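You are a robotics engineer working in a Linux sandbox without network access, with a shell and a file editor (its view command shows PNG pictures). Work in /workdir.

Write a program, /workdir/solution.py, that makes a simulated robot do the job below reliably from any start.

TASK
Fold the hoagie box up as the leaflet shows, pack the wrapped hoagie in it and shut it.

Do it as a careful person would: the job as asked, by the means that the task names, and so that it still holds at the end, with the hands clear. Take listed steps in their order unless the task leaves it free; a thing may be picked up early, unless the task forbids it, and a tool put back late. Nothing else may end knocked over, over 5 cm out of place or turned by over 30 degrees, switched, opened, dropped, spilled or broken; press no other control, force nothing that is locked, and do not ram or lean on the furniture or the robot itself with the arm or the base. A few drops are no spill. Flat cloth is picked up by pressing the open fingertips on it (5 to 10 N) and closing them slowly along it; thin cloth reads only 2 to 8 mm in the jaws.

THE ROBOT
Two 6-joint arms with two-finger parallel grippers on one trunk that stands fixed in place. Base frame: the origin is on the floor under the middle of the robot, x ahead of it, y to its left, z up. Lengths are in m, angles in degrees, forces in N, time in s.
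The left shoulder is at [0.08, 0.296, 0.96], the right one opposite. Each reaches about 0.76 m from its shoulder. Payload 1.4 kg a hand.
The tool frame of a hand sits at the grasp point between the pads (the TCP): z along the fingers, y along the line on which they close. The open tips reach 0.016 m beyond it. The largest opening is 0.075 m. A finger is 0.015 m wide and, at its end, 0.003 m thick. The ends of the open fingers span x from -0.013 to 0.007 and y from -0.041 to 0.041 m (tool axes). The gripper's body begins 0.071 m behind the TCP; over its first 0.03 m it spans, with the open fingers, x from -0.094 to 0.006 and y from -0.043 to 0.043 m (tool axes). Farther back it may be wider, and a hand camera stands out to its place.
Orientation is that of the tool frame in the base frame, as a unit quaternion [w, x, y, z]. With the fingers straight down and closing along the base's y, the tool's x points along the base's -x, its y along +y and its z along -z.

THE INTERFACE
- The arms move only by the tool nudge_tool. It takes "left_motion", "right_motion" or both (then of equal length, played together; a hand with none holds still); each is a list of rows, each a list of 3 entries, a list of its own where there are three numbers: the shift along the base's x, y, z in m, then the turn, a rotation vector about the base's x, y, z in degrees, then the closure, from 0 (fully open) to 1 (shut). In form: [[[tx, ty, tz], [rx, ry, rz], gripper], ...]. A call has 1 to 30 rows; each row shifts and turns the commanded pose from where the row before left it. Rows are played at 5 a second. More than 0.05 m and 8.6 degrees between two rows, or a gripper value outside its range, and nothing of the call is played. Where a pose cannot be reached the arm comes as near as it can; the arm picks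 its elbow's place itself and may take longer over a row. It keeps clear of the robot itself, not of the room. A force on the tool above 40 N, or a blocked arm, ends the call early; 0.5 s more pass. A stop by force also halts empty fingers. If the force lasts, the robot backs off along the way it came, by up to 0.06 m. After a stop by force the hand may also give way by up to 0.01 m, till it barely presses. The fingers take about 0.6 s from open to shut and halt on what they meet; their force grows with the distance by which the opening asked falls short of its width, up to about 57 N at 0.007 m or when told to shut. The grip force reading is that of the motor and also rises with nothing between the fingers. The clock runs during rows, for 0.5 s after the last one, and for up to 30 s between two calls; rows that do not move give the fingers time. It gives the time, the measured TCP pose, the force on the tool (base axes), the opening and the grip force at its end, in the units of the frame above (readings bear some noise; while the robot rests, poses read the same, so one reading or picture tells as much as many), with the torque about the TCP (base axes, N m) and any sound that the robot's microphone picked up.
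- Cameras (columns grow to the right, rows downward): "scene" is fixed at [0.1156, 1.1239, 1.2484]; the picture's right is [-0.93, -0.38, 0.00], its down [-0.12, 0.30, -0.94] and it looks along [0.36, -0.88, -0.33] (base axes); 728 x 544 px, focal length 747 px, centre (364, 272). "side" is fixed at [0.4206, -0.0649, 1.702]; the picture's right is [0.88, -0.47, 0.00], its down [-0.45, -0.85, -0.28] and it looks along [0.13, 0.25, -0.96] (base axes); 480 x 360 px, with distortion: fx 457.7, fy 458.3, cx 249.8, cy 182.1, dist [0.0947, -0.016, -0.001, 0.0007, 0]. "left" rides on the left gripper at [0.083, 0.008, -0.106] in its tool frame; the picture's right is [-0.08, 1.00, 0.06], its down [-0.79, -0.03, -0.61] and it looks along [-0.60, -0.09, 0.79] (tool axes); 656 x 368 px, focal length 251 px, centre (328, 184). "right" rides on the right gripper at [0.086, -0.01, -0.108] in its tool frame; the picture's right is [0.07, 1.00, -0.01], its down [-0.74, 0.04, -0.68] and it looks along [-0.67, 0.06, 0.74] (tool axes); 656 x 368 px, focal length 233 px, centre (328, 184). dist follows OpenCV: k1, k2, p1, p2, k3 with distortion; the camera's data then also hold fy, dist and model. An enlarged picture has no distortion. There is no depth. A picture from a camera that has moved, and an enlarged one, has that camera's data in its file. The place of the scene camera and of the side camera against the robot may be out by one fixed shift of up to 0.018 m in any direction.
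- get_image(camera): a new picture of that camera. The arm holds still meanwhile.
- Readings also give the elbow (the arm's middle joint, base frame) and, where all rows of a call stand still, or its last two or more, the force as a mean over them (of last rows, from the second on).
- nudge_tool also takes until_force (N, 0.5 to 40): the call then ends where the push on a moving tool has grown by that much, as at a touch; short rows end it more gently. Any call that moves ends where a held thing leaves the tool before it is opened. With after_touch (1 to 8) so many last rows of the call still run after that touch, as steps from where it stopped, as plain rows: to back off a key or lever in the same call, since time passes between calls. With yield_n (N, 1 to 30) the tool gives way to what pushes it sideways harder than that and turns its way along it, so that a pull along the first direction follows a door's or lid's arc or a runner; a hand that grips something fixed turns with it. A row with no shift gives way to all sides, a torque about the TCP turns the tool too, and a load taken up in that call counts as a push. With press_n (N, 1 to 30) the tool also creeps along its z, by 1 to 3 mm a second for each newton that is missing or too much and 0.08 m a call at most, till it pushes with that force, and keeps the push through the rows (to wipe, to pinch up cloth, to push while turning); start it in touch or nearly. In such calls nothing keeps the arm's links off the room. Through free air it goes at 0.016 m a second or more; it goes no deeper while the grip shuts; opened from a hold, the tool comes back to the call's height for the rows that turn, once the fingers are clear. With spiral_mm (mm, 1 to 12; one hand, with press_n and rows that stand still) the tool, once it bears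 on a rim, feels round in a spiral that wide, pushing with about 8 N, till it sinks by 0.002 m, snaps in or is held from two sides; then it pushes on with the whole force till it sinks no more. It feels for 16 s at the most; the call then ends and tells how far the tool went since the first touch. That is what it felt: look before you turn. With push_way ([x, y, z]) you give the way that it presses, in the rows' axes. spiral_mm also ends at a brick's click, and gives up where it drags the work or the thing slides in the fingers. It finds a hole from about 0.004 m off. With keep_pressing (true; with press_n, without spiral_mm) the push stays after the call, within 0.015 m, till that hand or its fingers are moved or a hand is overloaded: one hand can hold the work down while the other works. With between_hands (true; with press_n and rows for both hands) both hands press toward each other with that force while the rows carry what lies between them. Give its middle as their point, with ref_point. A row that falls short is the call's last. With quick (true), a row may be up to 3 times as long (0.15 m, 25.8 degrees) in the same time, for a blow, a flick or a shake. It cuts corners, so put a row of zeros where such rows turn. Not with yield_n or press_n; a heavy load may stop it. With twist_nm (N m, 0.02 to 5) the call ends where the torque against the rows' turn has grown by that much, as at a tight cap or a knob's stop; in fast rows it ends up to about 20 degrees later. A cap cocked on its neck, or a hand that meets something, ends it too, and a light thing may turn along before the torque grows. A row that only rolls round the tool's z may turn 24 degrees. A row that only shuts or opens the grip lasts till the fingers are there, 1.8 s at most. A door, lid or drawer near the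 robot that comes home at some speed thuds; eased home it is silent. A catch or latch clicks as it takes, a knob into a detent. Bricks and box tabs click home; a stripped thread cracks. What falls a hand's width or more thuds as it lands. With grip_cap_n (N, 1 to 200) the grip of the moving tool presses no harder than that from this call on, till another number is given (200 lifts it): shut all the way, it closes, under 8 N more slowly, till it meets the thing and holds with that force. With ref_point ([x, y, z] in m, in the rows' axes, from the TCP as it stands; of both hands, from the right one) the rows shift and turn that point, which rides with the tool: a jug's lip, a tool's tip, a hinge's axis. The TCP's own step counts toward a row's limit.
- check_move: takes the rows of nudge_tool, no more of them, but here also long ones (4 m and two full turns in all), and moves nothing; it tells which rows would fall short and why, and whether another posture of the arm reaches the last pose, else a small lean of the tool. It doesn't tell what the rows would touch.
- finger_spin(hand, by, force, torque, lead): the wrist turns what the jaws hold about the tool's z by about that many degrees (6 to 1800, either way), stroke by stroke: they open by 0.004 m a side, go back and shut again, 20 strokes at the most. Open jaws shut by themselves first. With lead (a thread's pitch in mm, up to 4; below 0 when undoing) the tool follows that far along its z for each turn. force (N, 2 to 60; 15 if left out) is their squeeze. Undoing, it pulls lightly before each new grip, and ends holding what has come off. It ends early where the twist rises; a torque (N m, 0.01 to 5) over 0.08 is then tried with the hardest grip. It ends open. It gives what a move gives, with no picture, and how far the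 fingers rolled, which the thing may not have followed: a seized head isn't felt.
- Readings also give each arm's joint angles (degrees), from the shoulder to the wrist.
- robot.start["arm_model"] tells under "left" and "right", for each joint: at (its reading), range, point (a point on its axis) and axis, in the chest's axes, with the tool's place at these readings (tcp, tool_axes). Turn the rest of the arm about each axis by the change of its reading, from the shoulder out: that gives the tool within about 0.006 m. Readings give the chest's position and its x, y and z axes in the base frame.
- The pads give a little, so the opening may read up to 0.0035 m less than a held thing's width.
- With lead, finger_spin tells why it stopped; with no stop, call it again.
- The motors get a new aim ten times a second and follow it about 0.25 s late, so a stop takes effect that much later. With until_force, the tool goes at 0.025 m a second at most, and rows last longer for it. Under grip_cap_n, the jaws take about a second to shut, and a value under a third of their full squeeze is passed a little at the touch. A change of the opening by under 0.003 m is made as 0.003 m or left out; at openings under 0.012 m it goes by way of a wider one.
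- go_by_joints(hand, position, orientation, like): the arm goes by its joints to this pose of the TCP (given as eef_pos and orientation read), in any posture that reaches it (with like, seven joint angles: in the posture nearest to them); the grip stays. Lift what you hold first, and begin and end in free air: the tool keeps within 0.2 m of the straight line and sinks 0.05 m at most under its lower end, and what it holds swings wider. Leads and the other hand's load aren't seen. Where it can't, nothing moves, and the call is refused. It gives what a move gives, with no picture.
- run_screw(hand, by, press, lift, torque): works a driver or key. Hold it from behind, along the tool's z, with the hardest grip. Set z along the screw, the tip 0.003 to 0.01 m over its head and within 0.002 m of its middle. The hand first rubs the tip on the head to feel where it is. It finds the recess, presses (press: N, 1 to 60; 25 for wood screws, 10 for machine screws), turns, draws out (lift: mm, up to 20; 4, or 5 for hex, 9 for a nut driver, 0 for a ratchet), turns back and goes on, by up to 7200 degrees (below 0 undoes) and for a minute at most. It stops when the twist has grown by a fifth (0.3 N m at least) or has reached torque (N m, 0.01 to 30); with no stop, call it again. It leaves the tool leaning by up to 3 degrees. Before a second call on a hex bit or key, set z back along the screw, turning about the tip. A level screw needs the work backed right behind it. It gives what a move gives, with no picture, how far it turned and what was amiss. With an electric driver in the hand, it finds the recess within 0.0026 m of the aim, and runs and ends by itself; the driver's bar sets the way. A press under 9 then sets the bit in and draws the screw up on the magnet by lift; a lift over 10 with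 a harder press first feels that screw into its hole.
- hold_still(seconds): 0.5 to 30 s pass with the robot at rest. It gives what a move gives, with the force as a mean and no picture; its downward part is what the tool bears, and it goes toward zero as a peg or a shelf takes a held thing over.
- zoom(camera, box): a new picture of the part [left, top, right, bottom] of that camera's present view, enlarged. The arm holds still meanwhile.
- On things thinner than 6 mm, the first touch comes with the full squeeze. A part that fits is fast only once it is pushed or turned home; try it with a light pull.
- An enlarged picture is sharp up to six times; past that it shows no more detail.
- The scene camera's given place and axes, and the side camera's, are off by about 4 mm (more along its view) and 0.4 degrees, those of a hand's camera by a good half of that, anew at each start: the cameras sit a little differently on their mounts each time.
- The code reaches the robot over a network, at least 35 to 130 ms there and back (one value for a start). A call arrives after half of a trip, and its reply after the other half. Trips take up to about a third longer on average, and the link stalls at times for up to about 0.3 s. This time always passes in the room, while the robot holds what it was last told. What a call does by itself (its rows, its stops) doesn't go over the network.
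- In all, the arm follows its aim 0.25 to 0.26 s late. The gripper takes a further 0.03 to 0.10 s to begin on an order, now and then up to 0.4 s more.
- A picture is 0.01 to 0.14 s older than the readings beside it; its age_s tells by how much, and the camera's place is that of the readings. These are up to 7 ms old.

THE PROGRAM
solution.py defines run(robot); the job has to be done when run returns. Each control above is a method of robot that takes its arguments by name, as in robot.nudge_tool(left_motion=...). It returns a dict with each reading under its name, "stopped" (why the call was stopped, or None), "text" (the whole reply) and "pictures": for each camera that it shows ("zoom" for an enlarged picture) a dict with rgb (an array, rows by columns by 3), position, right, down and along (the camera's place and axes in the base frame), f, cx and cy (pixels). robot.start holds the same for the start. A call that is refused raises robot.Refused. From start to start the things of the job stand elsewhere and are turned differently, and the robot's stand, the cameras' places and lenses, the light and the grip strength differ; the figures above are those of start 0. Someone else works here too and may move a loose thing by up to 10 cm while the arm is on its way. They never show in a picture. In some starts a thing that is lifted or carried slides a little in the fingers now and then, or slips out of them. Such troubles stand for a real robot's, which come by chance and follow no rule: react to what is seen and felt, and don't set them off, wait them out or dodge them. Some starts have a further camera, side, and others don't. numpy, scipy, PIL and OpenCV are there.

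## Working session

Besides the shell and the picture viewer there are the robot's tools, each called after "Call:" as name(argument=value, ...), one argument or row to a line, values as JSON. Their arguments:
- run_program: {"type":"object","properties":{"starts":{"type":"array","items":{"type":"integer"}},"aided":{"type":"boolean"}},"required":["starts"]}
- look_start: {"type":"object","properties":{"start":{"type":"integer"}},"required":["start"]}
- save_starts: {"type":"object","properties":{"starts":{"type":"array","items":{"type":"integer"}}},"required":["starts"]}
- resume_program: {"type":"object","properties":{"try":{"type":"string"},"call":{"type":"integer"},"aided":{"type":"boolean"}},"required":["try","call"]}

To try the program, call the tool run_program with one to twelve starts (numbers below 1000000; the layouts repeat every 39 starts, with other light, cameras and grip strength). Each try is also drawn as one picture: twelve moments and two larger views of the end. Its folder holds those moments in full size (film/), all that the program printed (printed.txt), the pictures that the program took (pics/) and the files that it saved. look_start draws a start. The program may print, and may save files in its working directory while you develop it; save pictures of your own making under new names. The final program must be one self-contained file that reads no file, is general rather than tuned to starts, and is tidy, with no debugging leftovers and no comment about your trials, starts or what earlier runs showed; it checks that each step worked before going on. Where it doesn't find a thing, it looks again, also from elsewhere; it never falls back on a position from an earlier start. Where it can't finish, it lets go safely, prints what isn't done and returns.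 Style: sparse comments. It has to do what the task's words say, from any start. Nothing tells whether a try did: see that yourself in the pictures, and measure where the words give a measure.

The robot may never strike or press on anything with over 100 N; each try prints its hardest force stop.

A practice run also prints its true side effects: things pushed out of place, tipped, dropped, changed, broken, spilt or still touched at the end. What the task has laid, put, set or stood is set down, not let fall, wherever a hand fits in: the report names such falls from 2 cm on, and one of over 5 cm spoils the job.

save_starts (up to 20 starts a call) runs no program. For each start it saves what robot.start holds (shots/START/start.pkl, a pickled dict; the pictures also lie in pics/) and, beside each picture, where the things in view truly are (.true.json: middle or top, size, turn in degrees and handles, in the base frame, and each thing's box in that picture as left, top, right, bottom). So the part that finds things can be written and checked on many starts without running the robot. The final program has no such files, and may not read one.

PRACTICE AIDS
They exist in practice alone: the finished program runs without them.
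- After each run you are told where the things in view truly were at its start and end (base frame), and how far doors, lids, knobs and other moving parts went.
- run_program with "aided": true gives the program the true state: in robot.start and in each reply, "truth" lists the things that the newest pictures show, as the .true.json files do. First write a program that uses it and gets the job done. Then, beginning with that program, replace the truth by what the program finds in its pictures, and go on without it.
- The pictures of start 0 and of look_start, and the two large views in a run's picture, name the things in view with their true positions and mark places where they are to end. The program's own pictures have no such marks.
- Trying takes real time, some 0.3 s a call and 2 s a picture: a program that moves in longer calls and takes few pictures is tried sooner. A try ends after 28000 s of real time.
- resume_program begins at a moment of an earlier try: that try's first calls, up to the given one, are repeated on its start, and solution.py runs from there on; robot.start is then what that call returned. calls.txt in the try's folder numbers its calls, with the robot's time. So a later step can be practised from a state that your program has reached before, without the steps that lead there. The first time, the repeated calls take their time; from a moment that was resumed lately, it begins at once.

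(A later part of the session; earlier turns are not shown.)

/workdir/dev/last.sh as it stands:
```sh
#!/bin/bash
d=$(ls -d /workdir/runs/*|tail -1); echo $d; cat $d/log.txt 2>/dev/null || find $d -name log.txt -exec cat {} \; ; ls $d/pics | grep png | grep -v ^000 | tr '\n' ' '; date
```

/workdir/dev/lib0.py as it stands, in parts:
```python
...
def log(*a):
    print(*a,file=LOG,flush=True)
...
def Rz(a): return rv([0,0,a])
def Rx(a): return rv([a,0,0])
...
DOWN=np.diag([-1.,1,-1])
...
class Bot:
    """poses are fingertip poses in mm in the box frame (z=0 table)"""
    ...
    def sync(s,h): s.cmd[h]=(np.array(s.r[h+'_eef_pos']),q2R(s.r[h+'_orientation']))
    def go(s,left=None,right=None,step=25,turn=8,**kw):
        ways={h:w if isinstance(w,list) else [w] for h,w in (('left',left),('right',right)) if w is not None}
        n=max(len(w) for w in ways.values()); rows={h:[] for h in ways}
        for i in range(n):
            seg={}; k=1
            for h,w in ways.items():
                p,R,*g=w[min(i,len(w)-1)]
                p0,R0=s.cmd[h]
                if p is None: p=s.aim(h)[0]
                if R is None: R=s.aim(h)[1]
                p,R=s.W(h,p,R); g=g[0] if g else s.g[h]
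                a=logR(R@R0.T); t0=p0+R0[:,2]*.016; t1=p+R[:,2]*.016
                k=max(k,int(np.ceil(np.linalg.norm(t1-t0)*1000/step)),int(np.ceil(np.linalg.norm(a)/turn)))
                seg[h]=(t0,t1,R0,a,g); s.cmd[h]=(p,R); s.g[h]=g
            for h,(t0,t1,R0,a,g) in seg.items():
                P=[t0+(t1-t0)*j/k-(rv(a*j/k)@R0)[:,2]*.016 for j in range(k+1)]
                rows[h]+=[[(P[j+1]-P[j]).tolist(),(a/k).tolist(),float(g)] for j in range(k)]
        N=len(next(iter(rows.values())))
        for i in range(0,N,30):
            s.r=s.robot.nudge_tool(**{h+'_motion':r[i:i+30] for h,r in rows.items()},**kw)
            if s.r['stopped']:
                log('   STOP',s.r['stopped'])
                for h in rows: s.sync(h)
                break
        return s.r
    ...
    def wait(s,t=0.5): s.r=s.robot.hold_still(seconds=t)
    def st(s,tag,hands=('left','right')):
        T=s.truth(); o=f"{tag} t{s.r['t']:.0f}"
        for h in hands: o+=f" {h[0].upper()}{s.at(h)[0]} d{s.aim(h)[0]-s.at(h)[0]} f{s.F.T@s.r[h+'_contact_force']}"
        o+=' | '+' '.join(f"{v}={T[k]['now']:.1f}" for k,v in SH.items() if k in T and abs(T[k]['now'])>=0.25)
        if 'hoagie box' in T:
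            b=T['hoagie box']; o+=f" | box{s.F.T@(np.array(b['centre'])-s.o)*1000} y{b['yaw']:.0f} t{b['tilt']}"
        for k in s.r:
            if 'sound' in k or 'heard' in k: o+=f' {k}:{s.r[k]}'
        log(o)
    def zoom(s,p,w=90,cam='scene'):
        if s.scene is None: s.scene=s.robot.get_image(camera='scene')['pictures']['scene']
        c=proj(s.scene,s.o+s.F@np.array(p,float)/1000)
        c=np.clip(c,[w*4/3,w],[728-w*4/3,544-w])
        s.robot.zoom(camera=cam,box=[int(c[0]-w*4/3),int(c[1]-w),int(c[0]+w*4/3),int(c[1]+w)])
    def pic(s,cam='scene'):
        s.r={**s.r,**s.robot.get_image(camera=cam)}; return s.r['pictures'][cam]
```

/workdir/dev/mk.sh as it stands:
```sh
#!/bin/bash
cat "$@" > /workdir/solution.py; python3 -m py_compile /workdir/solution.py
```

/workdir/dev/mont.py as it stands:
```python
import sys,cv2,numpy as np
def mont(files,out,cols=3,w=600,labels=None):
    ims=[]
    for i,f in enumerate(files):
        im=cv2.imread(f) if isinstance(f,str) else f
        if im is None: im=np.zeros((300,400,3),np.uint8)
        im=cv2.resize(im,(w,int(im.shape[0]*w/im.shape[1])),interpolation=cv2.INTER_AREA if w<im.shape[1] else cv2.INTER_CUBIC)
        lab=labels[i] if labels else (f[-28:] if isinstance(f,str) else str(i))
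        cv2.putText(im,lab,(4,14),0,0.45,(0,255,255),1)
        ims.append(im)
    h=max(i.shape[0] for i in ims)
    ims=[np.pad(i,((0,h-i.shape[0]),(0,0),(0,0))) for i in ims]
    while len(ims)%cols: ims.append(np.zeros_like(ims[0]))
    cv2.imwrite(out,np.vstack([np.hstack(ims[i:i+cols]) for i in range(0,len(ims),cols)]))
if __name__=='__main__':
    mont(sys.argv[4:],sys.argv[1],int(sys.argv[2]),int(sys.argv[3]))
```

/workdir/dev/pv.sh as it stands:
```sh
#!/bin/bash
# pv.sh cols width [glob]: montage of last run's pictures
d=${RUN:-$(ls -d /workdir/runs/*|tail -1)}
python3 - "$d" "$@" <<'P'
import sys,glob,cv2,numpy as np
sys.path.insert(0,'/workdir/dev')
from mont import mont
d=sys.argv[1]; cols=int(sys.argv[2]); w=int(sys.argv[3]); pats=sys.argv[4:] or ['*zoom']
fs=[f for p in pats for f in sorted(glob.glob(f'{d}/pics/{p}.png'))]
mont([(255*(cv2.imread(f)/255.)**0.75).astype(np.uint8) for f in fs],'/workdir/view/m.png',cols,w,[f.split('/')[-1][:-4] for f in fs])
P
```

Call:
run_program(
  starts=[12],
  aided=true,
)

```text
start 12: the program ran to its end; ended at 69 s after 38 calls; force stops 0; side effects: hoagie box is still touched; picture: runs/013_start12/film.png
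truly, at the start (base frame, m): hoagie box middle [0.344, 0.046, 0.736], turned -77.0 degrees; wrapped hoagie middle [0.515, -0.209, 0.757], turned 11.0 degrees; hoagie box inside top [0.348, 0.047, 0.738], turned -77.0 degrees; hoagie box left outer wall middle [0.311, 0.189, 0.736], turned to -0.0 degrees (shut 90.0, open 0.0); hoagie box left front ear middle [0.234, 0.16, 0.736], turned to -0.0 degrees (shut 90.0, open 0.0); hoagie box left wall top middle [0.304, 0.222, 0.736], turned to 0.0 degrees (shut 90.0, open 0.0); hoagie box right front ear middle [0.294, -0.104, 0.736], turned to -0.0 degrees (shut 90.0, open 0.0); hoagie box left inner wall middle [0.296, 0.255, 0.736], turned to 0.0 degrees (shut 90.0, open 0.0); hoagie box left back ear middle [0.393, 0.197, 0.736], turned to 0.0 degrees (shut 90.0, open 0.0); hoagie box right inner wall middle [0.391, -0.162, 0.736], turned to 0.0 degrees (shut 90.0, open 0.0); hoagie box right wall top middle [0.384, -0.129, 0.736], turned to 0.0 degrees (shut 90.0, open 0.0); hoagie box front wall middle [0.263, 0.028, 0.736], turned to -0.0 degrees (shut 90.0, open 0.0); hoagie box right outer wall middle [0.376, -0.096, 0.736], turned to 0.0 degrees (shut 90.0, open 0.0); hoagie box back wall middle [0.425, 0.065, 0.736], turned to -0.0 degrees (shut 90.0, open 0.0); hoagie box left lid wing middle [0.476, 0.207, 0.736], turned to 0.0 degrees (shut 90.0, open 0.0); hoagie box right back ear middle [0.454, -0.067, 0.736], turned to 0.0 degrees (shut 90.0, open 0.0)
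truly, at the end (base frame, m): hoagie box middle [0.348, 0.033, 0.736], turned -76.0 degrees; wrapped hoagie middle [0.515, -0.209, 0.757], turned 11.0 degrees; hoagie box inside top [0.352, 0.034, 0.738], turned -76.0 degrees; hoagie box left outer wall middle [0.311, 0.174, 0.741], turned to 9.5 degrees (shut 90.0, open 0.0); hoagie box left wall top middle [0.303, 0.206, 0.747], turned to 0.1 degrees (shut 90.0, open 0.0); hoagie box right outer wall middle [0.384, -0.109, 0.736], turned to 0.0 degrees (shut 90.0, open 0.0); hoagie box left inner wall middle [0.295, 0.238, 0.753], turned to -0.0 degrees (shut 90.0, open 0.0); hoagie box right back ear middle [0.46, -0.078, 0.736], turned to 0.0 degrees (shut 90.0, open 0.0); hoagie box left back ear middle [0.393, 0.184, 0.736], turned to 0.0 degrees (shut 90.0, open 0.0); hoagie box right wall top middle [0.393, -0.142, 0.736], turned to 0.0 degrees (shut 90.0, open 0.0); hoagie box left front ear middle [0.235, 0.143, 0.736], turned to 0.0 degrees (shut 90.0, open 0.0); hoagie box right front ear middle [0.302, -0.119, 0.736], turned to 0.0 degrees (shut 90.0, open 0.0); hoagie box back wall middle [0.428, 0.053, 0.736], turned to 0.0 degrees (shut 90.0, open 0.0); hoagie box front wall middle [0.267, 0.012, 0.736], turned to 0.0 degrees (shut 90.0, open 0.0); hoagie box right inner wall middle [0.401, -0.174, 0.736], turned to -0.0 degrees (shut 90.0, open 0.0); hoagie box right lid wing middle [0.539, -0.049, 0.736], turned to 0.0 degrees (shut 90.0, open 0.0)
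truly, parts that move: hoagie box left outer wall turns from 90 (shut) to 0 (open) degrees: -0 at the start, -0 to 28.6 on the way, 9.5 at the end; hoagie box left front ear turns from 90 (shut) to 0 (open) degrees: -0 at the start, -0 to -0 on the way, 0 at the end; hoagie box left wall top turns from 90 (shut) to 0 (open) degrees: 0 at the start, -3 to 13.8 on the way, 0.1 at the end; hoagie box right front ear turns from 90 (shut) to 0 (open) degrees: -0 at the start, -0 to -0 on the way, 0 at the end; hoagie box left inner wall turns from 90 (shut) to 0 (open) degrees: 0 at the start, -3 to 12.8 on the way, -0 at the end; hoagie box left back ear turns from 90 (shut) to 0 (open) degrees: 0 at the start, 0 to 0 on the way, 0 at the end; hoagie box right inner wall turns from 90 (shut) to 0 (open) degrees: 0 at the start, 0 to 0 on the way, -0 at the end; hoagie box right wall top turns from 90 (shut) to 0 (open) degrees: 0 at the start, 0 to 0 on the way, 0 at the end
```

```bash
cd /workdir; dev/last.sh
```

```text
/workdir/runs/013_start12
start t0 L[-19.9 109.5 255.3] d[0. 0. 0.] f[ 0.   1.  -0.2] R[ -97.6 -191.7  266.1] d[0. 0. 0.] f[0.3 0.  0.8] |  | box[0.  0.  1.5] y-77 t0
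in 17 t10 L[ -1.4 209.2   9. ] d[  1.4 -12.1   3. ] f[ 1.   3.7 -0.1] |  | box[0.  0.  1.5] y-77 t0
   up t12 L[ -0.5 191.7  53.2] d[ 0.5 -4.6  3.8] f[ 0.1 -0.3 -0.1] | lt=0.9 li=1.0 | box[0.  0.  1.5] y-77 t0
   off t13 | lt=0.9 li=1.0 | box[0.  0.  1.5] y-77 t0
in 17 t17 L[  0.4 209.    8.8] d[ -0.4 -11.9   3. ] f[0.8 3.8 1.5] | lt=0.9 li=0.9 | box[0.  0.  1.5] y-77 t0
   up t19 L[  1.1 183.5  77.7] d[ -1.1 -10.8   4.1] f[ 0.4  2.7 -1.5] | lo=22.5 lt=13.8 li=12.8 | box[0.  0.  1.5] y-77 t0
   off t20 | lo=4.2 lt=-0.8 li=-0.4 | box[0.  0.  1.5] y-77 t0
in 15 t24 L[ -0.4 206.9   8.8] d[  0.4 -10.1   2.7] f[-0.3  3.6 -0.8] | lo=4.3 lt=-0.8 li=-0.6 | box[0.  0.  1.5] y-77 t0
   up t26 L[  1.  181.4  77.3] d[-1.  -9.2  4.1] f[ 0.8  2.6 -1.6] | lo=28.6 lt=9.4 li=8.4 | box[0.  0.  1.5] y-77 t0
   off t27 | lo=6.2 lt=-0.3 | box[0.  0.  1.5] y-77 t0
under t31 L[  1.7 240.3  -1.6] d[ -1.7 -15.3   6.3] f[ 0.3  7.1 -0.2] | lo=6.6 lt=-3.0 li=-3.0 | box[ 0.5 -2.2  1.5] y-77 t0
push t32 L[ -0.7 230.2  20.4] d[  0.7 -30.2   4.3] f[-0.5  5.3  1.3] | lo=13.9 lt=-2.5 li=-2.8 | box[  1.  -13.6   1.5] y-76 t0
   back t34 | lo=9.6 | box[  0.7 -14.5   1.5] y-76 t0
push t36 L[ -0.2 181.1  30.1] d[ 0.2 -1.1 -0.4] f[-1.7  0.7  0.3] | lo=9.6 | box[  0.7 -14.5   1.5] y-76 t0
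   back t37 | lo=9.6 | box[  0.7 -14.5   1.5] y-76 t0
push t39 L[  1.3 160.8  34.5] d[-1.3 -0.8  0.3] f[-1.2 -0.   0.9] | lo=9.6 | box[  1.  -13.6   1.5] y-76 t0
   back t41 | lo=9.6 | box[  1.  -13.6   1.5] y-76 t0
push t43 L[  0.7 142.3  40.1] d[-0.7 -2.3 -0.3] f[-1.7  0.7  0.3] | lo=9.6 | box[  1.  -13.6   1.5] y-76 t0
   back t44 | lo=9.5 | box[  1.  -13.6   1.5] y-76 t0
push t46 L[  1.  125.9  44.2] d[-1.  -0.9  0.6] f[-0.8  0.2  0.4] | lo=9.5 | box[  1.  -13.6   1.5] y-76 t0
   back t48 | lo=9.5 | box[  1.  -13.6   1.5] y-76 t0
push t50 L[  1.3 113.8  45. ] d[-1.3 -1.8 -0.2] f[-0.5  0.8  0.7] | lo=9.5 | box[  1.  -13.6   1.5] y-76 t0
   back t51 | lo=9.5 | box[  1.  -13.6   1.5] y-76 t0
push t53 L[  0.2 101.7  44.4] d[-0.2 -1.7  0.4] f[-1.3  1.2  0.7] | lo=9.5 | box[  1.  -13.6   1.5] y-76 t0
   back t55 | lo=9.5 | box[  1.  -13.6   1.5] y-76 t0
push t57 L[ 0.8 87.1 40.9] d[-0.8 -2.1 -1.1] f[-1.1  1.8  0.6] | lo=9.5 | box[  1.  -13.6   1.5] y-76 t0
   back t58 | lo=9.5 | box[  1.  -13.6   1.5] y-76 t0
wait t69 L[  0.7 131.6  38. ] d[-0.7 -1.6  1.7] f[ 0.8 -0.7  0.3] | lo=9.5 | box[  1.  -13.6   1.5] y-76 t0
049_zoom.png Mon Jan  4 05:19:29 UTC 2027
```

```bash
cd /workdir; sed -n 17,24p runs/013_start12/calls.txt; cat > dev/e4.py <<'E'
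def run(robot):
    b=Bot(robot); b.st('start')
    M=lambda v,z,lean:([0,v,z-4],Rx(-lean)@DOWN,1)
    A=lambda th,r,lean,d=5:M(116+r*np.cos(np.radians(th))+d*np.sin(np.radians(th)),1.5+r*np.sin(np.radians(th))-d*np.cos(np.radians(th)),lean)
    b.go(left=[M(275,60,50),M(265,5,50)])
    b.go(left=M(234,5,50),step=8);b.st('under',['left'])
    b.go(left=[A(t,112,50) for t in (15,25,35,45)]); b.st('45',['left'])
    b.go(left=[A(t,105,35) for t in (55,65,75)]); b.st('75',['left'])
    b.go(left=[A(75,50,50)],step=10); b.st('75 low',['left'])
    b.zoom([0,120,40],90)
    for th in (90,105,120,135,150):
        lean=max(130-th,5)
        b.go(left=[A(t,52,max(130-t,5)) for t in np.arange(70,th+1,10)]+[A(th,52,lean)]); b.st('push %d'%th,['left'])
        b.go(left=[A(t,52,max(130-t,5)) for t in np.arange(th-10,69,-10)]+[M(175,25,60)]); b.st('    back',[])
    b.wait(10); b.st('wait',[])
    b.zoom([0,120,40],90)
E
dev/mk.sh dev/lib0.py dev/e4.py
```

```text
17 26.2 s nudge_tool
18 27.2 s nudge_tool
19 28.8 s nudge_tool
20 30.6 s nudge_tool
21 32.0 s nudge_tool
22 33.6 s nudge_tool
23 35.6 s nudge_tool
24 37.2 s nudge_tool
```

Call:
resume_program(
  try="013_start12",
  call=18,
  aided=true,
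)

```text
start 12: the program ran to its end; ended at 75 s after 19 calls; force stops 0; side effects: hoagie box is still touched; picture: runs/014_start12/film.png
truly, at the start (base frame, m): hoagie box middle [0.344, 0.046, 0.736], turned -77.0 degrees; wrapped hoagie middle [0.515, -0.209, 0.757], turned 11.0 degrees; hoagie box inside top [0.348, 0.047, 0.738], turned -77.0 degrees; hoagie box left outer wall middle [0.311, 0.189, 0.736], turned to -0.0 degrees (shut 90.0, open 0.0); hoagie box left front ear middle [0.234, 0.16, 0.736], turned to -0.0 degrees (shut 90.0, open 0.0); hoagie box left wall top middle [0.304, 0.222, 0.736], turned to 0.0 degrees (shut 90.0, open 0.0); hoagie box right front ear middle [0.294, -0.104, 0.736], turned to -0.0 degrees (shut 90.0, open 0.0); hoagie box left inner wall middle [0.296, 0.255, 0.736], turned to 0.0 degrees (shut 90.0, open 0.0); hoagie box left back ear middle [0.393, 0.197, 0.736], turned to 0.0 degrees (shut 90.0, open 0.0); hoagie box right inner wall middle [0.391, -0.162, 0.736], turned to 0.0 degrees (shut 90.0, open 0.0); hoagie box right wall top middle [0.384, -0.129, 0.736], turned to 0.0 degrees (shut 90.0, open 0.0); hoagie box front wall middle [0.263, 0.028, 0.736], turned to -0.0 degrees (shut 90.0, open 0.0); hoagie box right outer wall middle [0.376, -0.096, 0.736], turned to 0.0 degrees (shut 90.0, open 0.0); hoagie box back wall middle [0.425, 0.065, 0.736], turned to -0.0 degrees (shut 90.0, open 0.0); hoagie box left lid wing middle [0.476, 0.207, 0.736], turned to 0.0 degrees (shut 90.0, open 0.0); hoagie box right back ear middle [0.454, -0.067, 0.736], turned to 0.0 degrees (shut 90.0, open 0.0)
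truly, at the end (base frame, m): hoagie box middle [0.344, 0.047, 0.736], turned -77.0 degrees; wrapped hoagie middle [0.515, -0.209, 0.757], turned 11.0 degrees; hoagie box inside top [0.348, 0.047, 0.738], turned -77.0 degrees; hoagie box right outer wall middle [0.376, -0.096, 0.736], turned to 0.0 degrees (shut 90.0, open 0.0); hoagie box left inner wall middle [0.296, 0.254, 0.747], turned to -0.0 degrees (shut 90.0, open 0.0); hoagie box right back ear middle [0.454, -0.067, 0.736], turned to 0.0 degrees (shut 90.0, open 0.0); hoagie box left wall top middle [0.304, 0.222, 0.743], turned to -0.3 degrees (shut 90.0, open 0.0); hoagie box right wall top middle [0.384, -0.129, 0.736], turned to -0.0 degrees (shut 90.0, open 0.0); hoagie box right front ear middle [0.294, -0.104, 0.736], turned to 0.0 degrees (shut 90.0, open 0.0); hoagie box left outer wall middle [0.311, 0.189, 0.74], turned to 6.2 degrees (shut 90.0, open 0.0); hoagie box back wall middle [0.425, 0.065, 0.736], turned to 0.0 degrees (shut 90.0, open 0.0); hoagie box right inner wall middle [0.391, -0.162, 0.736], turned to -0.0 degrees (shut 90.0, open 0.0); hoagie box front wall middle [0.263, 0.028, 0.736], turned to 0.0 degrees (shut 90.0, open 0.0); hoagie box left back ear middle [0.393, 0.197, 0.736], turned to 0.0 degrees (shut 90.0, open 0.0); hoagie box left front ear middle [0.234, 0.16, 0.736], turned to -0.0 degrees (shut 90.0, open 0.0); hoagie box right lid wing middle [0.533, -0.04, 0.736], turned to 0.0 degrees (shut 90.0, open 0.0)
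truly, parts that move: hoagie box left outer wall turns from 90 (shut) to 0 (open) degrees: -0 at the start, -0 to 28.6 on the way, 6.2 at the end; hoagie box left front ear turns from 90 (shut) to 0 (open) degrees: -0 at the start, -0 to -0 on the way, -0 at the end; hoagie box left wall top turns from 90 (shut) to 0 (open) degrees: 0 at the start, -0.8 to 13.8 on the way, -0.3 at the end; hoagie box right front ear turns from 90 (shut) to 0 (open) degrees: -0 at the start, -0 to -0 on the way, 0 at the end; hoagie box left inner wall turns from 90 (shut) to 0 (open) degrees: 0 at the start, -0.6 to 12.8 on the way, -0 at the end; hoagie box left back ear turns from 90 (shut) to 0 (open) degrees: 0 at the start, 0 to 0 on the way, 0 at the end; hoagie box right inner wall turns from 90 (shut) to 0 (open) degrees: 0 at the start, 0 to 0 on the way, -0 at the end; hoagie box right wall top turns from 90 (shut) to 0 (open) degrees: 0 at the start, 0 to 0 on the way, -0 at the end
```

```bash
cd /workdir; dev/last.sh; dev/pv.sh 2 500
```

```text
/workdir/runs/014_start12
start t27 L[  0.6 221.6  78.2] d[0. 0. 0.] f[ 2.  -0.4 -0.2] R[  2.5 -79.    2.2] d[0. 0. 0.] f[-1.3 -2.7 14.1] | lo=6.2 lt=-0.3 | box[0.  0.  1.5] y-77 t0
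under t30 L[ -2.  245.1  54.4] d[  2.  -11.1 -53.4] f[ 0.9  1.5 -0.9] | lo=6.2 lt=-0.3 | box[0.2 1.  1.5] y-77 t0
45 t32 L[  0.2 210.8 126.8] d[ -0.2 -12.1 -53.6] f[ 1.9  0.8 -1.1] | lo=6.2 lt=-0.3 | box[0.2 1.  1.5] y-77 t0
75 t33 L[ -3.  159.2 150.9] d[  3.  -11.2 -53.3] f[-2.6  0.3 -2.2] | lo=6.2 lt=-0.3 | box[0.2 1.  1.5] y-77 t0
75 low t35 L[ -0.6 143.6 100.5] d[  0.6  -9.8 -56. ] f[ 0.5  0.2 -0.2] | lo=6.2 lt=-0.3 | box[0.2 1.  1.5] y-77 t0
push 90 t37 L[ -2.2 131.9 103.6] d[  2.2 -10.9 -54.1] f[ 0.1 -0.8 -1.6] | lo=6.2 lt=-0.3 | box[0.2 1.  1.5] y-77 t0
    back t39 | lo=6.2 lt=-0.3 | box[0.2 1.  1.5] y-77 t0
push 105 t41 L[ -0.9 118.1 103.2] d[  0.9 -10.7 -54.2] f[-1.3  0.1 -0.5] | lo=6.2 lt=-0.3 | box[0.2 1.  1.5] y-77 t0
    back t44 | lo=6.2 lt=-0.3 | box[0.2 1.  1.5] y-77 t0
push 120 t47 L[ -1.6 105.  101.1] d[  1.6 -10.7 -56. ] f[ 0.   0.5 -0.5] | lo=6.2 lt=-0.3 | box[0.2 1.  1.5] y-77 t0
    back t50 | lo=6.2 lt=-0.3 | box[0.2 1.  1.5] y-77 t0
push 135 t53 L[-3.  93.7 93.5] d[  3.  -10.9 -55.7] f[-0.4  0.7 -0.3] | lo=6.2 lt=-0.3 | box[0.2 1.  1.5] y-77 t0
    back t56 | lo=6.2 lt=-0.3 | box[0.2 1.  1.5] y-77 t0
push 150 t60 L[-2.6 84.8 83.3] d[  2.6 -11.3 -55.5] f[-0.1  0.1  0. ] | lo=6.2 lt=-0.3 | box[0.2 1.  1.5] y-77 t0
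    back t64 | lo=6.2 lt=-0.3 | box[0.2 1.  1.5] y-77 t0
wait t74 | lo=6.2 lt=-0.3 | box[0.2 1.  1.5] y-77 t0
031_scene.png 032_zoom.png 049_zoom.png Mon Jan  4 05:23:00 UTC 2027
```

View /workdir/view/m.png

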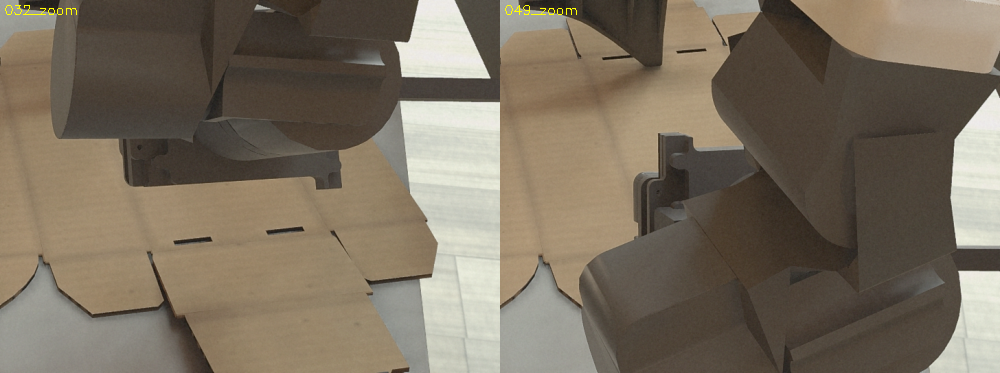

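```bash
cd /workdir; cat > dev/e4.py <<'E'
def run(robot):
    b=Bot(robot); b.st('start')
    M=lambda v,z,lean:([0,v,z-4],Rx(-lean)@DOWN,1)
    r=b.go(left=[M(275,60,50),M(265,5,50)]); log(r['text'])
    r=robot.check_move(left_motion=[[[0,0,-0.04],[0,0,0],1]]); log(r)
    r=robot.check_move(left_motion=[[[0.04,0,0],[0,0,0],1],[[0,0,-0.05],[0,0,0],1]]); log(r)
    b.pic('scene')
E
dev/mk.sh dev/lib0.py dev/e4.py
```

```text
(no output)
```

Call:
resume_program(
  try="013_start12",
  call=18,
  aided=false,
)

```text
start 12: the program crashed; ended at 27 s after 1 calls; force stops 0; side effects: hoagie box is still touched; picture: runs/015_start12/film.png
truly, at the start (base frame, m): hoagie box middle [0.344, 0.046, 0.736], turned -77.0 degrees; wrapped hoagie middle [0.515, -0.209, 0.757], turned 11.0 degrees; hoagie box inside top [0.348, 0.047, 0.738], turned -77.0 degrees; hoagie box left outer wall middle [0.311, 0.189, 0.736], turned to -0.0 degrees (shut 90.0, open 0.0); hoagie box left front ear middle [0.234, 0.16, 0.736], turned to -0.0 degrees (shut 90.0, open 0.0); hoagie box left wall top middle [0.304, 0.222, 0.736], turned to 0.0 degrees (shut 90.0, open 0.0); hoagie box right front ear middle [0.294, -0.104, 0.736], turned to -0.0 degrees (shut 90.0, open 0.0); hoagie box left inner wall middle [0.296, 0.255, 0.736], turned to 0.0 degrees (shut 90.0, open 0.0); hoagie box left back ear middle [0.393, 0.197, 0.736], turned to 0.0 degrees (shut 90.0, open 0.0); hoagie box right inner wall middle [0.391, -0.162, 0.736], turned to 0.0 degrees (shut 90.0, open 0.0); hoagie box right wall top middle [0.384, -0.129, 0.736], turned to 0.0 degrees (shut 90.0, open 0.0); hoagie box front wall middle [0.263, 0.028, 0.736], turned to -0.0 degrees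 (shut 90.0, open 0.0); hoagie box right outer wall middle [0.376, -0.096, 0.736], turned to 0.0 degrees (shut 90.0, open 0.0); hoagie box back wall middle [0.425, 0.065, 0.736], turned to -0.0 degrees (shut 90.0, open 0.0); hoagie box left lid wing middle [0.476, 0.207, 0.736], turned to 0.0 degrees (shut 90.0, open 0.0); hoagie box right back ear middle [0.454, -0.067, 0.736], turned to 0.0 degrees (shut 90.0, open 0.0)
truly, at the end (base frame, m): hoagie box middle [0.344, 0.046, 0.736], turned -77.0 degrees; wrapped hoagie middle [0.515, -0.209, 0.757], turned 11.0 degrees; hoagie box inside top [0.348, 0.047, 0.738], turned -77.0 degrees; hoagie box right outer wall middle [0.376, -0.096, 0.736], turned to 0.0 degrees (shut 90.0, open 0.0); hoagie box left inner wall middle [0.296, 0.254, 0.747], turned to -0.0 degrees (shut 90.0, open 0.0); hoagie box right back ear middle [0.454, -0.067, 0.736], turned to 0.0 degrees (shut 90.0, open 0.0); hoagie box right wall top middle [0.384, -0.129, 0.736], turned to -0.0 degrees (shut 90.0, open 0.0); hoagie box right front ear middle [0.294, -0.104, 0.736], turned to 0.0 degrees (shut 90.0, open 0.0); hoagie box left wall top middle [0.304, 0.222, 0.743], turned to -0.3 degrees (shut 90.0, open 0.0); hoagie box left outer wall middle [0.311, 0.189, 0.74], turned to 6.2 degrees (shut 90.0, open 0.0); hoagie box back wall middle [0.425, 0.065, 0.736], turned to 0.0 degrees (shut 90.0, open 0.0); hoagie box right inner wall middle [0.391, -0.162, 0.736], turned to -0.0 degrees (shut 90.0, open 0.0); hoagie box front wall middle [0.263, 0.028, 0.736], turned to 0.0 degrees (shut 90.0, open 0.0); hoagie box left back ear middle [0.393, 0.197, 0.736], turned to 0.0 degrees (shut 90.0, open 0.0); hoagie box left front ear middle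 [0.234, 0.16, 0.736], turned to 0.0 degrees (shut 90.0, open 0.0); hoagie box right lid wing middle [0.533, -0.04, 0.736], turned to 0.0 degrees (shut 90.0, open 0.0)
truly, parts that move: hoagie box left outer wall turns from 90 (shut) to 0 (open) degrees: -0 at the start, -0 to 6.2 on the way, 6.2 at the end; hoagie box left front ear turns from 90 (shut) to 0 (open) degrees: -0 at the start, -0 to -0 on the way, 0 at the end; hoagie box left wall top turns from 90 (shut) to 0 (open) degrees: 0 at the start, -0.3 to 0 on the way, -0.3 at the end; hoagie box right front ear turns from 90 (shut) to 0 (open) degrees: -0 at the start, -0 to -0 on the way, 0 at the end; hoagie box left inner wall turns from 90 (shut) to 0 (open) degrees: 0 at the start, 0 to 0 on the way, -0 at the end; hoagie box left back ear turns from 90 (shut) to 0 (open) degrees: 0 at the start, 0 to 0 on the way, 0 at the end; hoagie box right inner wall turns from 90 (shut) to 0 (open) degrees: 0 at the start, 0 to 0 on the way, -0 at the end; hoagie box right wall top turns from 90 (shut) to 0 (open) degrees: 0 at the start, 0 to 0 on the way, -0 at the end
Traceback (most recent call last):
  File "solution.py", line 85, in run
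    b=Bot(robot); b.st('start')
  File "solution.py", line 26, in __init__
    s.frame()
    ~~~~~~~^^
  File "solution.py", line 32, in frame
    b=T['hoagie box']; s.o=np.array(b['centre'])-[0,0,0.0015]; y=b['yaw']+90
      ~^^^^^^^^^^^^^^
KeyError: 'hoagie box'
```

Call:
resume_program(
  try="013_start12",
  call=18,
  aided=true,
)

```text
start 12: the program ran to its end; ended at 29 s after 4 calls; force stops 0; side effects: hoagie box is still touched; picture: runs/016_start12/film.png
truly, at the start (base frame, m): hoagie box middle [0.344, 0.046, 0.736], turned -77.0 degrees; wrapped hoagie middle [0.515, -0.209, 0.757], turned 11.0 degrees; hoagie box inside top [0.348, 0.047, 0.738], turned -77.0 degrees; hoagie box left outer wall middle [0.311, 0.189, 0.736], turned to -0.0 degrees (shut 90.0, open 0.0); hoagie box left front ear middle [0.234, 0.16, 0.736], turned to -0.0 degrees (shut 90.0, open 0.0); hoagie box left wall top middle [0.304, 0.222, 0.736], turned to 0.0 degrees (shut 90.0, open 0.0); hoagie box right front ear middle [0.294, -0.104, 0.736], turned to -0.0 degrees (shut 90.0, open 0.0); hoagie box left inner wall middle [0.296, 0.255, 0.736], turned to 0.0 degrees (shut 90.0, open 0.0); hoagie box left back ear middle [0.393, 0.197, 0.736], turned to 0.0 degrees (shut 90.0, open 0.0); hoagie box right inner wall middle [0.391, -0.162, 0.736], turned to 0.0 degrees (shut 90.0, open 0.0); hoagie box right wall top middle [0.384, -0.129, 0.736], turned to 0.0 degrees (shut 90.0, open 0.0); hoagie box front wall middle [0.263, 0.028, 0.736], turned to -0.0 degrees (shut 90.0, open 0.0); hoagie box right outer wall middle [0.376, -0.096, 0.736], turned to 0.0 degrees (shut 90.0, open 0.0); hoagie box back wall middle [0.425, 0.065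, 0.736], turned to -0.0 degrees (shut 90.0, open 0.0); hoagie box left lid wing middle [0.476, 0.207, 0.736], turned to 0.0 degrees (shut 90.0, open 0.0); hoagie box right back ear middle [0.454, -0.067, 0.736], turned to 0.0 degrees (shut 90.0, open 0.0)
truly, at the end (base frame, m): hoagie box middle [0.344, 0.046, 0.736], turned -77.0 degrees; wrapped hoagie middle [0.515, -0.209, 0.757], turned 11.0 degrees; hoagie box inside top [0.348, 0.047, 0.738], turned -77.0 degrees; hoagie box right outer wall middle [0.376, -0.096, 0.736], turned to 0.0 degrees (shut 90.0, open 0.0); hoagie box right back ear middle [0.454, -0.067, 0.736], turned to 0.0 degrees (shut 90.0, open 0.0); hoagie box right wall top middle [0.384, -0.129, 0.736], turned to -0.0 degrees (shut 90.0, open 0.0); hoagie box left inner wall middle [0.296, 0.254, 0.747], turned to -0.0 degrees (shut 90.0, open 0.0); hoagie box right front ear middle [0.294, -0.104, 0.736], turned to 0.0 degrees (shut 90.0, open 0.0); hoagie box back wall middle [0.425, 0.065, 0.736], turned to 0.0 degrees (shut 90.0, open 0.0); hoagie box right inner wall middle [0.391, -0.162, 0.736], turned to -0.0 degrees (shut 90.0, open 0.0); hoagie box left wall top middle [0.304, 0.222, 0.743], turned to -0.3 degrees (shut 90.0, open 0.0); hoagie box front wall middle [0.263, 0.028, 0.736], turned to 0.0 degrees (shut 90.0, open 0.0); hoagie box left outer wall middle [0.311, 0.189, 0.74], turned to 6.2 degrees (shut 90.0, open 0.0); hoagie box right lid wing middle [0.533, -0.04, 0.736], turned to 0.0 degrees (shut 90.0, open 0.0); hoagie box lid middle [0.504, 0.083, 0.736], turned to -0.0 degrees (shut 90.0, open 0.0); hoagie box left back ear middle [0.393, 0.197, 0.736], turned to 0.0 degrees (shut 90.0, open 0.0)
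truly, parts that move: hoagie box left outer wall turns from 90 (shut) to 0 (open) degrees: -0 at the start, -0 to 6.2 on the way, 6.2 at the end; hoagie box left front ear turns from 90 (shut) to 0 (open) degrees: -0 at the start, -0 to -0 on the way, 0 at the end; hoagie box left wall top turns from 90 (shut) to 0 (open) degrees: 0 at the start, -0.3 to 0 on the way, -0.3 at the end; hoagie box right front ear turns from 90 (shut) to 0 (open) degrees: -0 at the start, -0 to -0 on the way, 0 at the end; hoagie box left inner wall turns from 90 (shut) to 0 (open) degrees: 0 at the start, 0 to 0 on the way, -0 at the end; hoagie box left back ear turns from 90 (shut) to 0 (open) degrees: 0 at the start, 0 to 0 on the way, 0 at the end; hoagie box right inner wall turns from 90 (shut) to 0 (open) degrees: 0 at the start, 0 to 0 on the way, -0 at the end; hoagie box right wall top turns from 90 (shut) to 0 (open) degrees: 0 at the start, 0 to 0 on the way, -0 at the end
```

```bash
cd /workdir; dev/last.sh | cut -c1-900 | grep -v "^right_\|^chest"; dev/pv.sh 1 728 '0[0-9][1-9]_scene'
```

```text
/workdir/runs/016_start12
start t27 L[  0.6 221.6  78.2] d[0. 0. 0.] f[ 2.  -0.4 -0.2] R[  2.5 -79.    2.2] d[0. 0. 0.] f[-1.3 -2.7 14.1] | lo=6.2 lt=-0.3 | box[0.  0.  1.5] y-77 t0
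t: 29.0
left_eef_pos: [0.2798, 0.3242, 0.8033]
left_orientation: [0.044, -0.11, 0.898, -0.423]
left_contact_force: [2.3, 1.8, 2.6]
left_moment: [0.16, 0.37, -0.35]
left_opening: 0.0
left_gripper_force: 36.6
left_joint angles: [-34.3, 33.2, 0.0, 124.6, 45.9, 44.1, -30.5]
left_elbow: [0.196, 0.393, 1.1811]
left hand out of reach, approached as far as the arm can: row 6 (row 6: the arm would meet the robot's body; short by 0.017 m and 0.0 degrees)
left joints allow a turn about the tool's z of: [0.0, -160.0]
{'stopped': None, 'text': "left hand would fall short: row 1 (row 1: the arm would meet the robot's body; short by 0.04 m and 0.0 degrees; no clear posture reaches the last pose from here; it does with the tool turned by [-12.0, 4.0, -8.0] degrees about the base axes)", 'left hand would fall short': "row 1 (row 1: the arm would meet the robot's body; short by 0.04 m and 0.0 degrees; no clear posture reaches the last pose from here; it does with the tool turned by [-12.0, 4.0, -8.0] degrees about the base axes)", 'truth': [{'name': 'hoagie box', 'centre': [0.344, 0.046, 0.736], 'size': [0.231, 0.105, 0.003], 'yaw': -77.0, 'tilt': 0, 'foot_top_z': [0.735, 0.738]}, {'name': 'wrapped hoagie', 'centre': [0.515, -0.209, 0.757], 'size': [0.18, 0.055, 0.045], 'yaw': 11.0, 'tilt': 0, 'foot_top_z': [0.735, 0.78]}, {'name': 'hoagie box inside', 'top': [0.348, 0.047, 0.738], 'size': [0.187, 0.078], 
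{'stopped': None, 'text': 'every row is in reach', 'every row is in reach': '', 'truth': [{'name': 'hoagie box', 'centre': [0.344, 0.046, 0.736], 'size': [0.231, 0.105, 0.003], 'yaw': -77.0, 'tilt': 0, 'foot_top_z': [0.735, 0.738]}, {'name': 'wrapped hoagie', 'centre': [0.515, -0.209, 0.757], 'size': [0.18, 0.055, 0.045], 'yaw': 11.0, 'tilt': 0, 'foot_top_z': [0.735, 0.78]}, {'name': 'hoagie box inside', 'top': [0.348, 0.047, 0.738], 'size': [0.187, 0.078], 'yaw': -77.0}, {'name': 'hoagie box right outer wall', 'centre': [0.376, -0.096, 0.736], 'moves': 'turns', 'axis': [-0.97, -0.22, 0.0], 'pivot': [0.37, -0.066, 0.736], 'now': 0.0, 'shut_open': [90.0, 0.0]}, {'name': 'hoagie box right back ear', 'centre': [0.454, -0.067, 0.736], 'handles': [[0.454, -0.085, 0.736]], 'moves': 'turns', 'axis': [-0.97, -0.22, 0.0], 'pivot': [0.451, -0.044, 0.736], 'now': 0.0, 'shut_open': [90.0, 0.0]}, {'n
028_scene.png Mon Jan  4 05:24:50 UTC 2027
```

View /workdir/view/m.png

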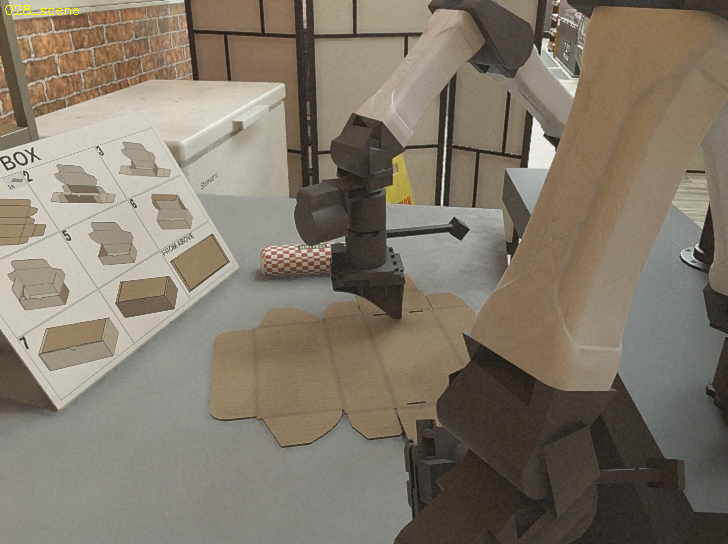

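```bash
cd /workdir; python3 - <<'E'
s=open('dev/lib0.py').read()
s=s.replace("""            if s.r['stopped']:
""","""            for k in s.r:
                if 'out of reach' in k: log('   SHORT',k[:5],s.r[k][:150]); s.sync(k.split()[0])
            if s.r['stopped']:
""")
open('dev/lib0.py','w').write(s)
E
cat > dev/e4.py <<'E'
def run(robot):
    b=Bot(robot); b.st('start')
    M=lambda v,z,lean:([36,v,z-4],Rz(-13)@Rx(-lean)@DOWN,1)
    A=lambda th,r,lean,d=5:M(116+r*np.cos(np.radians(th))+d*np.sin(np.radians(th)),1.5+r*np.sin(np.radians(th))-d*np.cos(np.radians(th)),lean)
    b.go(left=[M(275,60,50),M(265,5,50)])
    b.go(left=M(234,5,50),step=8);b.st('under',['left'])
    b.go(left=[A(t,112,50) for t in (15,25,35,45)]); b.st('45',['left'])
    b.go(left=[A(t,105,35) for t in (55,65,75)]); b.st('75',['left'])
    b.go(left=[A(65,80,50),A(60,50,55)],step=10); b.st('75 low',['left'])
    b.zoom([0,120,40],90)
    for th in (75,90,105,120,135,150):
        lean=max(120-th,0)
        b.go(left=[A(t,52,min(55,max(120-t,0))) for t in np.arange(50,th,10)]+[A(th,52,lean)]); b.st('push %d'%th,['left'])
        b.go(left=[A(t,52,min(55,max(120-t,0))) for t in np.arange(th-10,49,-10)]+[M(200,30,55),M(240,30,55)]); b.st('    back',[])
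        b.go(left=[M(225,20,55),M(170,22,55)])
    b.wait(10); b.st('wait',[])
    b.zoom([0,120,40],90)
E
dev/mk.sh dev/lib0.py dev/e4.py
```

```text
(no output)
```

Call:
resume_program(
  try="013_start12",
  call=18,
  aided=true,
)

```text
start 12: the program ran to its end; ended at 92 s after 27 calls; force stops 0; side effects: hoagie box is still touched; picture: runs/017_start12/film.png
truly, at the start (base frame, m): hoagie box middle [0.344, 0.046, 0.736], turned -77.0 degrees; wrapped hoagie middle [0.515, -0.209, 0.757], turned 11.0 degrees; hoagie box inside top [0.348, 0.047, 0.738], turned -77.0 degrees; hoagie box left outer wall middle [0.311, 0.189, 0.736], turned to -0.0 degrees (shut 90.0, open 0.0); hoagie box left front ear middle [0.234, 0.16, 0.736], turned to -0.0 degrees (shut 90.0, open 0.0); hoagie box left wall top middle [0.304, 0.222, 0.736], turned to 0.0 degrees (shut 90.0, open 0.0); hoagie box right front ear middle [0.294, -0.104, 0.736], turned to -0.0 degrees (shut 90.0, open 0.0); hoagie box left inner wall middle [0.296, 0.255, 0.736], turned to 0.0 degrees (shut 90.0, open 0.0); hoagie box left back ear middle [0.393, 0.197, 0.736], turned to 0.0 degrees (shut 90.0, open 0.0); hoagie box right inner wall middle [0.391, -0.162, 0.736], turned to 0.0 degrees (shut 90.0, open 0.0); hoagie box right wall top middle [0.384, -0.129, 0.736], turned to 0.0 degrees (shut 90.0, open 0.0); hoagie box front wall middle [0.263, 0.028, 0.736], turned to -0.0 degrees (shut 90.0, open 0.0); hoagie box right outer wall middle [0.376, -0.096, 0.736], turned to 0.0 degrees (shut 90.0, open 0.0); hoagie box back wall middle [0.425, 0.065, 0.736], turned to -0.0 degrees (shut 90.0, open 0.0); hoagie box left lid wing middle [0.476, 0.207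, 0.736], turned to 0.0 degrees (shut 90.0, open 0.0); hoagie box right back ear middle [0.454, -0.067, 0.736], turned to 0.0 degrees (shut 90.0, open 0.0)
truly, at the end (base frame, m): hoagie box middle [0.344, 0.047, 0.736], turned -77.0 degrees; wrapped hoagie middle [0.515, -0.209, 0.757], turned 11.0 degrees; hoagie box inside top [0.348, 0.047, 0.738], turned -77.0 degrees; hoagie box right outer wall middle [0.376, -0.096, 0.736], turned to 0.0 degrees (shut 90.0, open 0.0); hoagie box left back ear middle [0.393, 0.197, 0.736], turned to 0.0 degrees (shut 90.0, open 0.0); hoagie box left wall top middle [0.313, 0.181, 0.797], turned to 1.2 degrees (shut 90.0, open 0.0); hoagie box left outer wall middle [0.316, 0.17, 0.765], turned to 70.0 degrees (shut 90.0, open 0.0); hoagie box left inner wall middle [0.311, 0.191, 0.829], turned to 1.2 degrees (shut 90.0, open 0.0); hoagie box right back ear middle [0.454, -0.067, 0.736], turned to 0.0 degrees (shut 90.0, open 0.0); hoagie box right wall top middle [0.384, -0.129, 0.736], turned to -0.0 degrees (shut 90.0, open 0.0); hoagie box right front ear middle [0.294, -0.104, 0.736], turned to 0.0 degrees (shut 90.0, open 0.0); hoagie box back wall middle [0.425, 0.065, 0.736], turned to 0.0 degrees (shut 90.0, open 0.0); hoagie box right inner wall middle [0.391, -0.162, 0.736], turned to -0.0 degrees (shut 90.0, open 0.0); hoagie box front wall middle [0.263, 0.028, 0.736], turned to 0.0 degrees (shut 90.0, open 0.0); hoagie box left lid wing middle [0.476, 0.207, 0.736], turned to 0.0 degrees (shut 90.0, open 0.0); hoagie box left front ear middle [0.234, 0.16, 0.736], turned to -0.0 degrees (shut 90.0, open 0.0)
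truly, parts that move: hoagie box left outer wall turns from 90 (shut) to 0 (open) degrees: -0 at the start, -0 to 139.5 on the way, 70 at the end; hoagie box left front ear turns from 90 (shut) to 0 (open) degrees: -0 at the start, -0 to -0 on the way, -0 at the end; hoagie box left wall top turns from 90 (shut) to 0 (open) degrees: 0 at the start, -0.3 to 7.8 on the way, 1.2 at the end; hoagie box right front ear turns from 90 (shut) to 0 (open) degrees: -0 at the start, -0 to -0 on the way, 0 at the end; hoagie box left inner wall turns from 90 (shut) to 0 (open) degrees: 0 at the start, 0 to 6.8 on the way, 1.2 at the end; hoagie box left back ear turns from 90 (shut) to 0 (open) degrees: 0 at the start, 0 to 0 on the way, 0 at the end; hoagie box right inner wall turns from 90 (shut) to 0 (open) degrees: 0 at the start, 0 to 0 on the way, -0 at the end; hoagie box right wall top turns from 90 (shut) to 0 (open) degrees: 0 at the start, 0 to 0 on the way, -0 at the end
```

```bash
cd /workdir; dev/last.sh
```

```text
/workdir/runs/017_start12
start t27 L[  0.6 221.6  78.2] d[0. 0. 0.] f[ 2.  -0.4 -0.2] R[  2.5 -79.    2.2] d[0. 0. 0.] f[-1.3 -2.7 14.1] | lo=6.2 lt=-0.3 | box[0.  0.  1.5] y-77 t0
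under t31 L[ 33.8 235.9   0.9] d[ 2.2 -1.9  0.1] f[ 0.5  1.  -0.7] | lo=6.2 lt=-0.3 | box[0.2 1.  1.5] y-77 t0
45 t32 L[ 38.1 204.1  69. ] d[-2.1 -5.3  4.1] f[ 3.7  1.8 -2.2] | lo=34.3 lt=7.8 li=6.8 | box[0.2 1.  1.5] y-77 t0
75 t34 L[ 35.6 152.3  95.4] d[ 0.4 -4.3  2.2] f[-1.   1.  -2.7] | lo=66.5 lt=7.7 li=6.7 | box[0.2 1.  1.5] y-77 t0
75 low t36 L[ 33.  144.9  48.8] d[  3.    0.4 -10.5] f[-1.2  2.5  3.5] | lo=63.6 lt=1.3 li=1.4 | box[0.2 1.  1.5] y-77 t0
push 75 t37 L[ 35.9 134.3  54.2] d[ 0.1  0.  -7.7] f[3.2 2.7 2. ] | lo=74.5 lt=1.2 li=1.4 | box[0.  0.  1.5] y-77 t0
    back t40 | lo=34.2 lt=1.2 li=1.4 | box[0.  0.  1.5] y-77 t0
push 90 t43 L[ 35.4 126.7  46.4] d[ 0.6 -5.7  3.1] f[-0.4  2.  -1.3] | lo=82.4 lt=1.3 li=1.3 | box[0.2 1.  1.5] y-77 t0
    back t46 | lo=38.2 lt=1.3 li=1.3 | box[0.2 1.  1.5] y-77 t0
push 105 t50 L[ 34.8 114.   47.3] d[ 1.2 -6.6  1.7] f[-2.   2.1 -0.4] | lo=98.1 lt=1.2 li=1.2 | box[0.2 1.  1.5] y-77 t0
    back t53 | lo=46.5 lt=1.2 li=1.2 | box[0.2 1.  1.5] y-77 t0
push 120 t58 L[ 35.5 100.   47.6] d[ 0.5 -5.7 -2.6] f[-1.   2.   0.7] | lo=114.5 lt=1.2 li=1.2 | box[0.2 1.  1.5] y-77 t0
    back t61 | lo=55.4 lt=1.2 li=1.2 | box[0.2 1.  1.5] y-77 t0
push 135 t66 L[34.8 89.  41.4] d[ 1.2 -6.2 -3.6] f[-0.7  1.6  1.3] | lo=128.4 lt=1.2 li=1.2 | box[0.2 1.  1.5] y-77 t0
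    back t71 | lo=62.9 lt=1.2 li=1.2 | box[0.2 1.  1.5] y-77 t0
push 150 t76 L[34.7 81.1 34.5] d[ 1.3 -7.6 -6.7] f[-0.8  3.3  2.8] | lo=139.5 lt=1.2 li=1.2 | box[0.2 1.  1.5] y-77 t0
    back t80 | lo=70.0 lt=1.2 li=1.2 | box[0.2 1.  1.5] y-77 t0
wait t92 | lo=70.0 lt=1.2 li=1.2 | box[0.2 1.  1.5] y-77 t0
031_scene.png 032_zoom.png 060_zoom.png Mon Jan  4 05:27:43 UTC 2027
```

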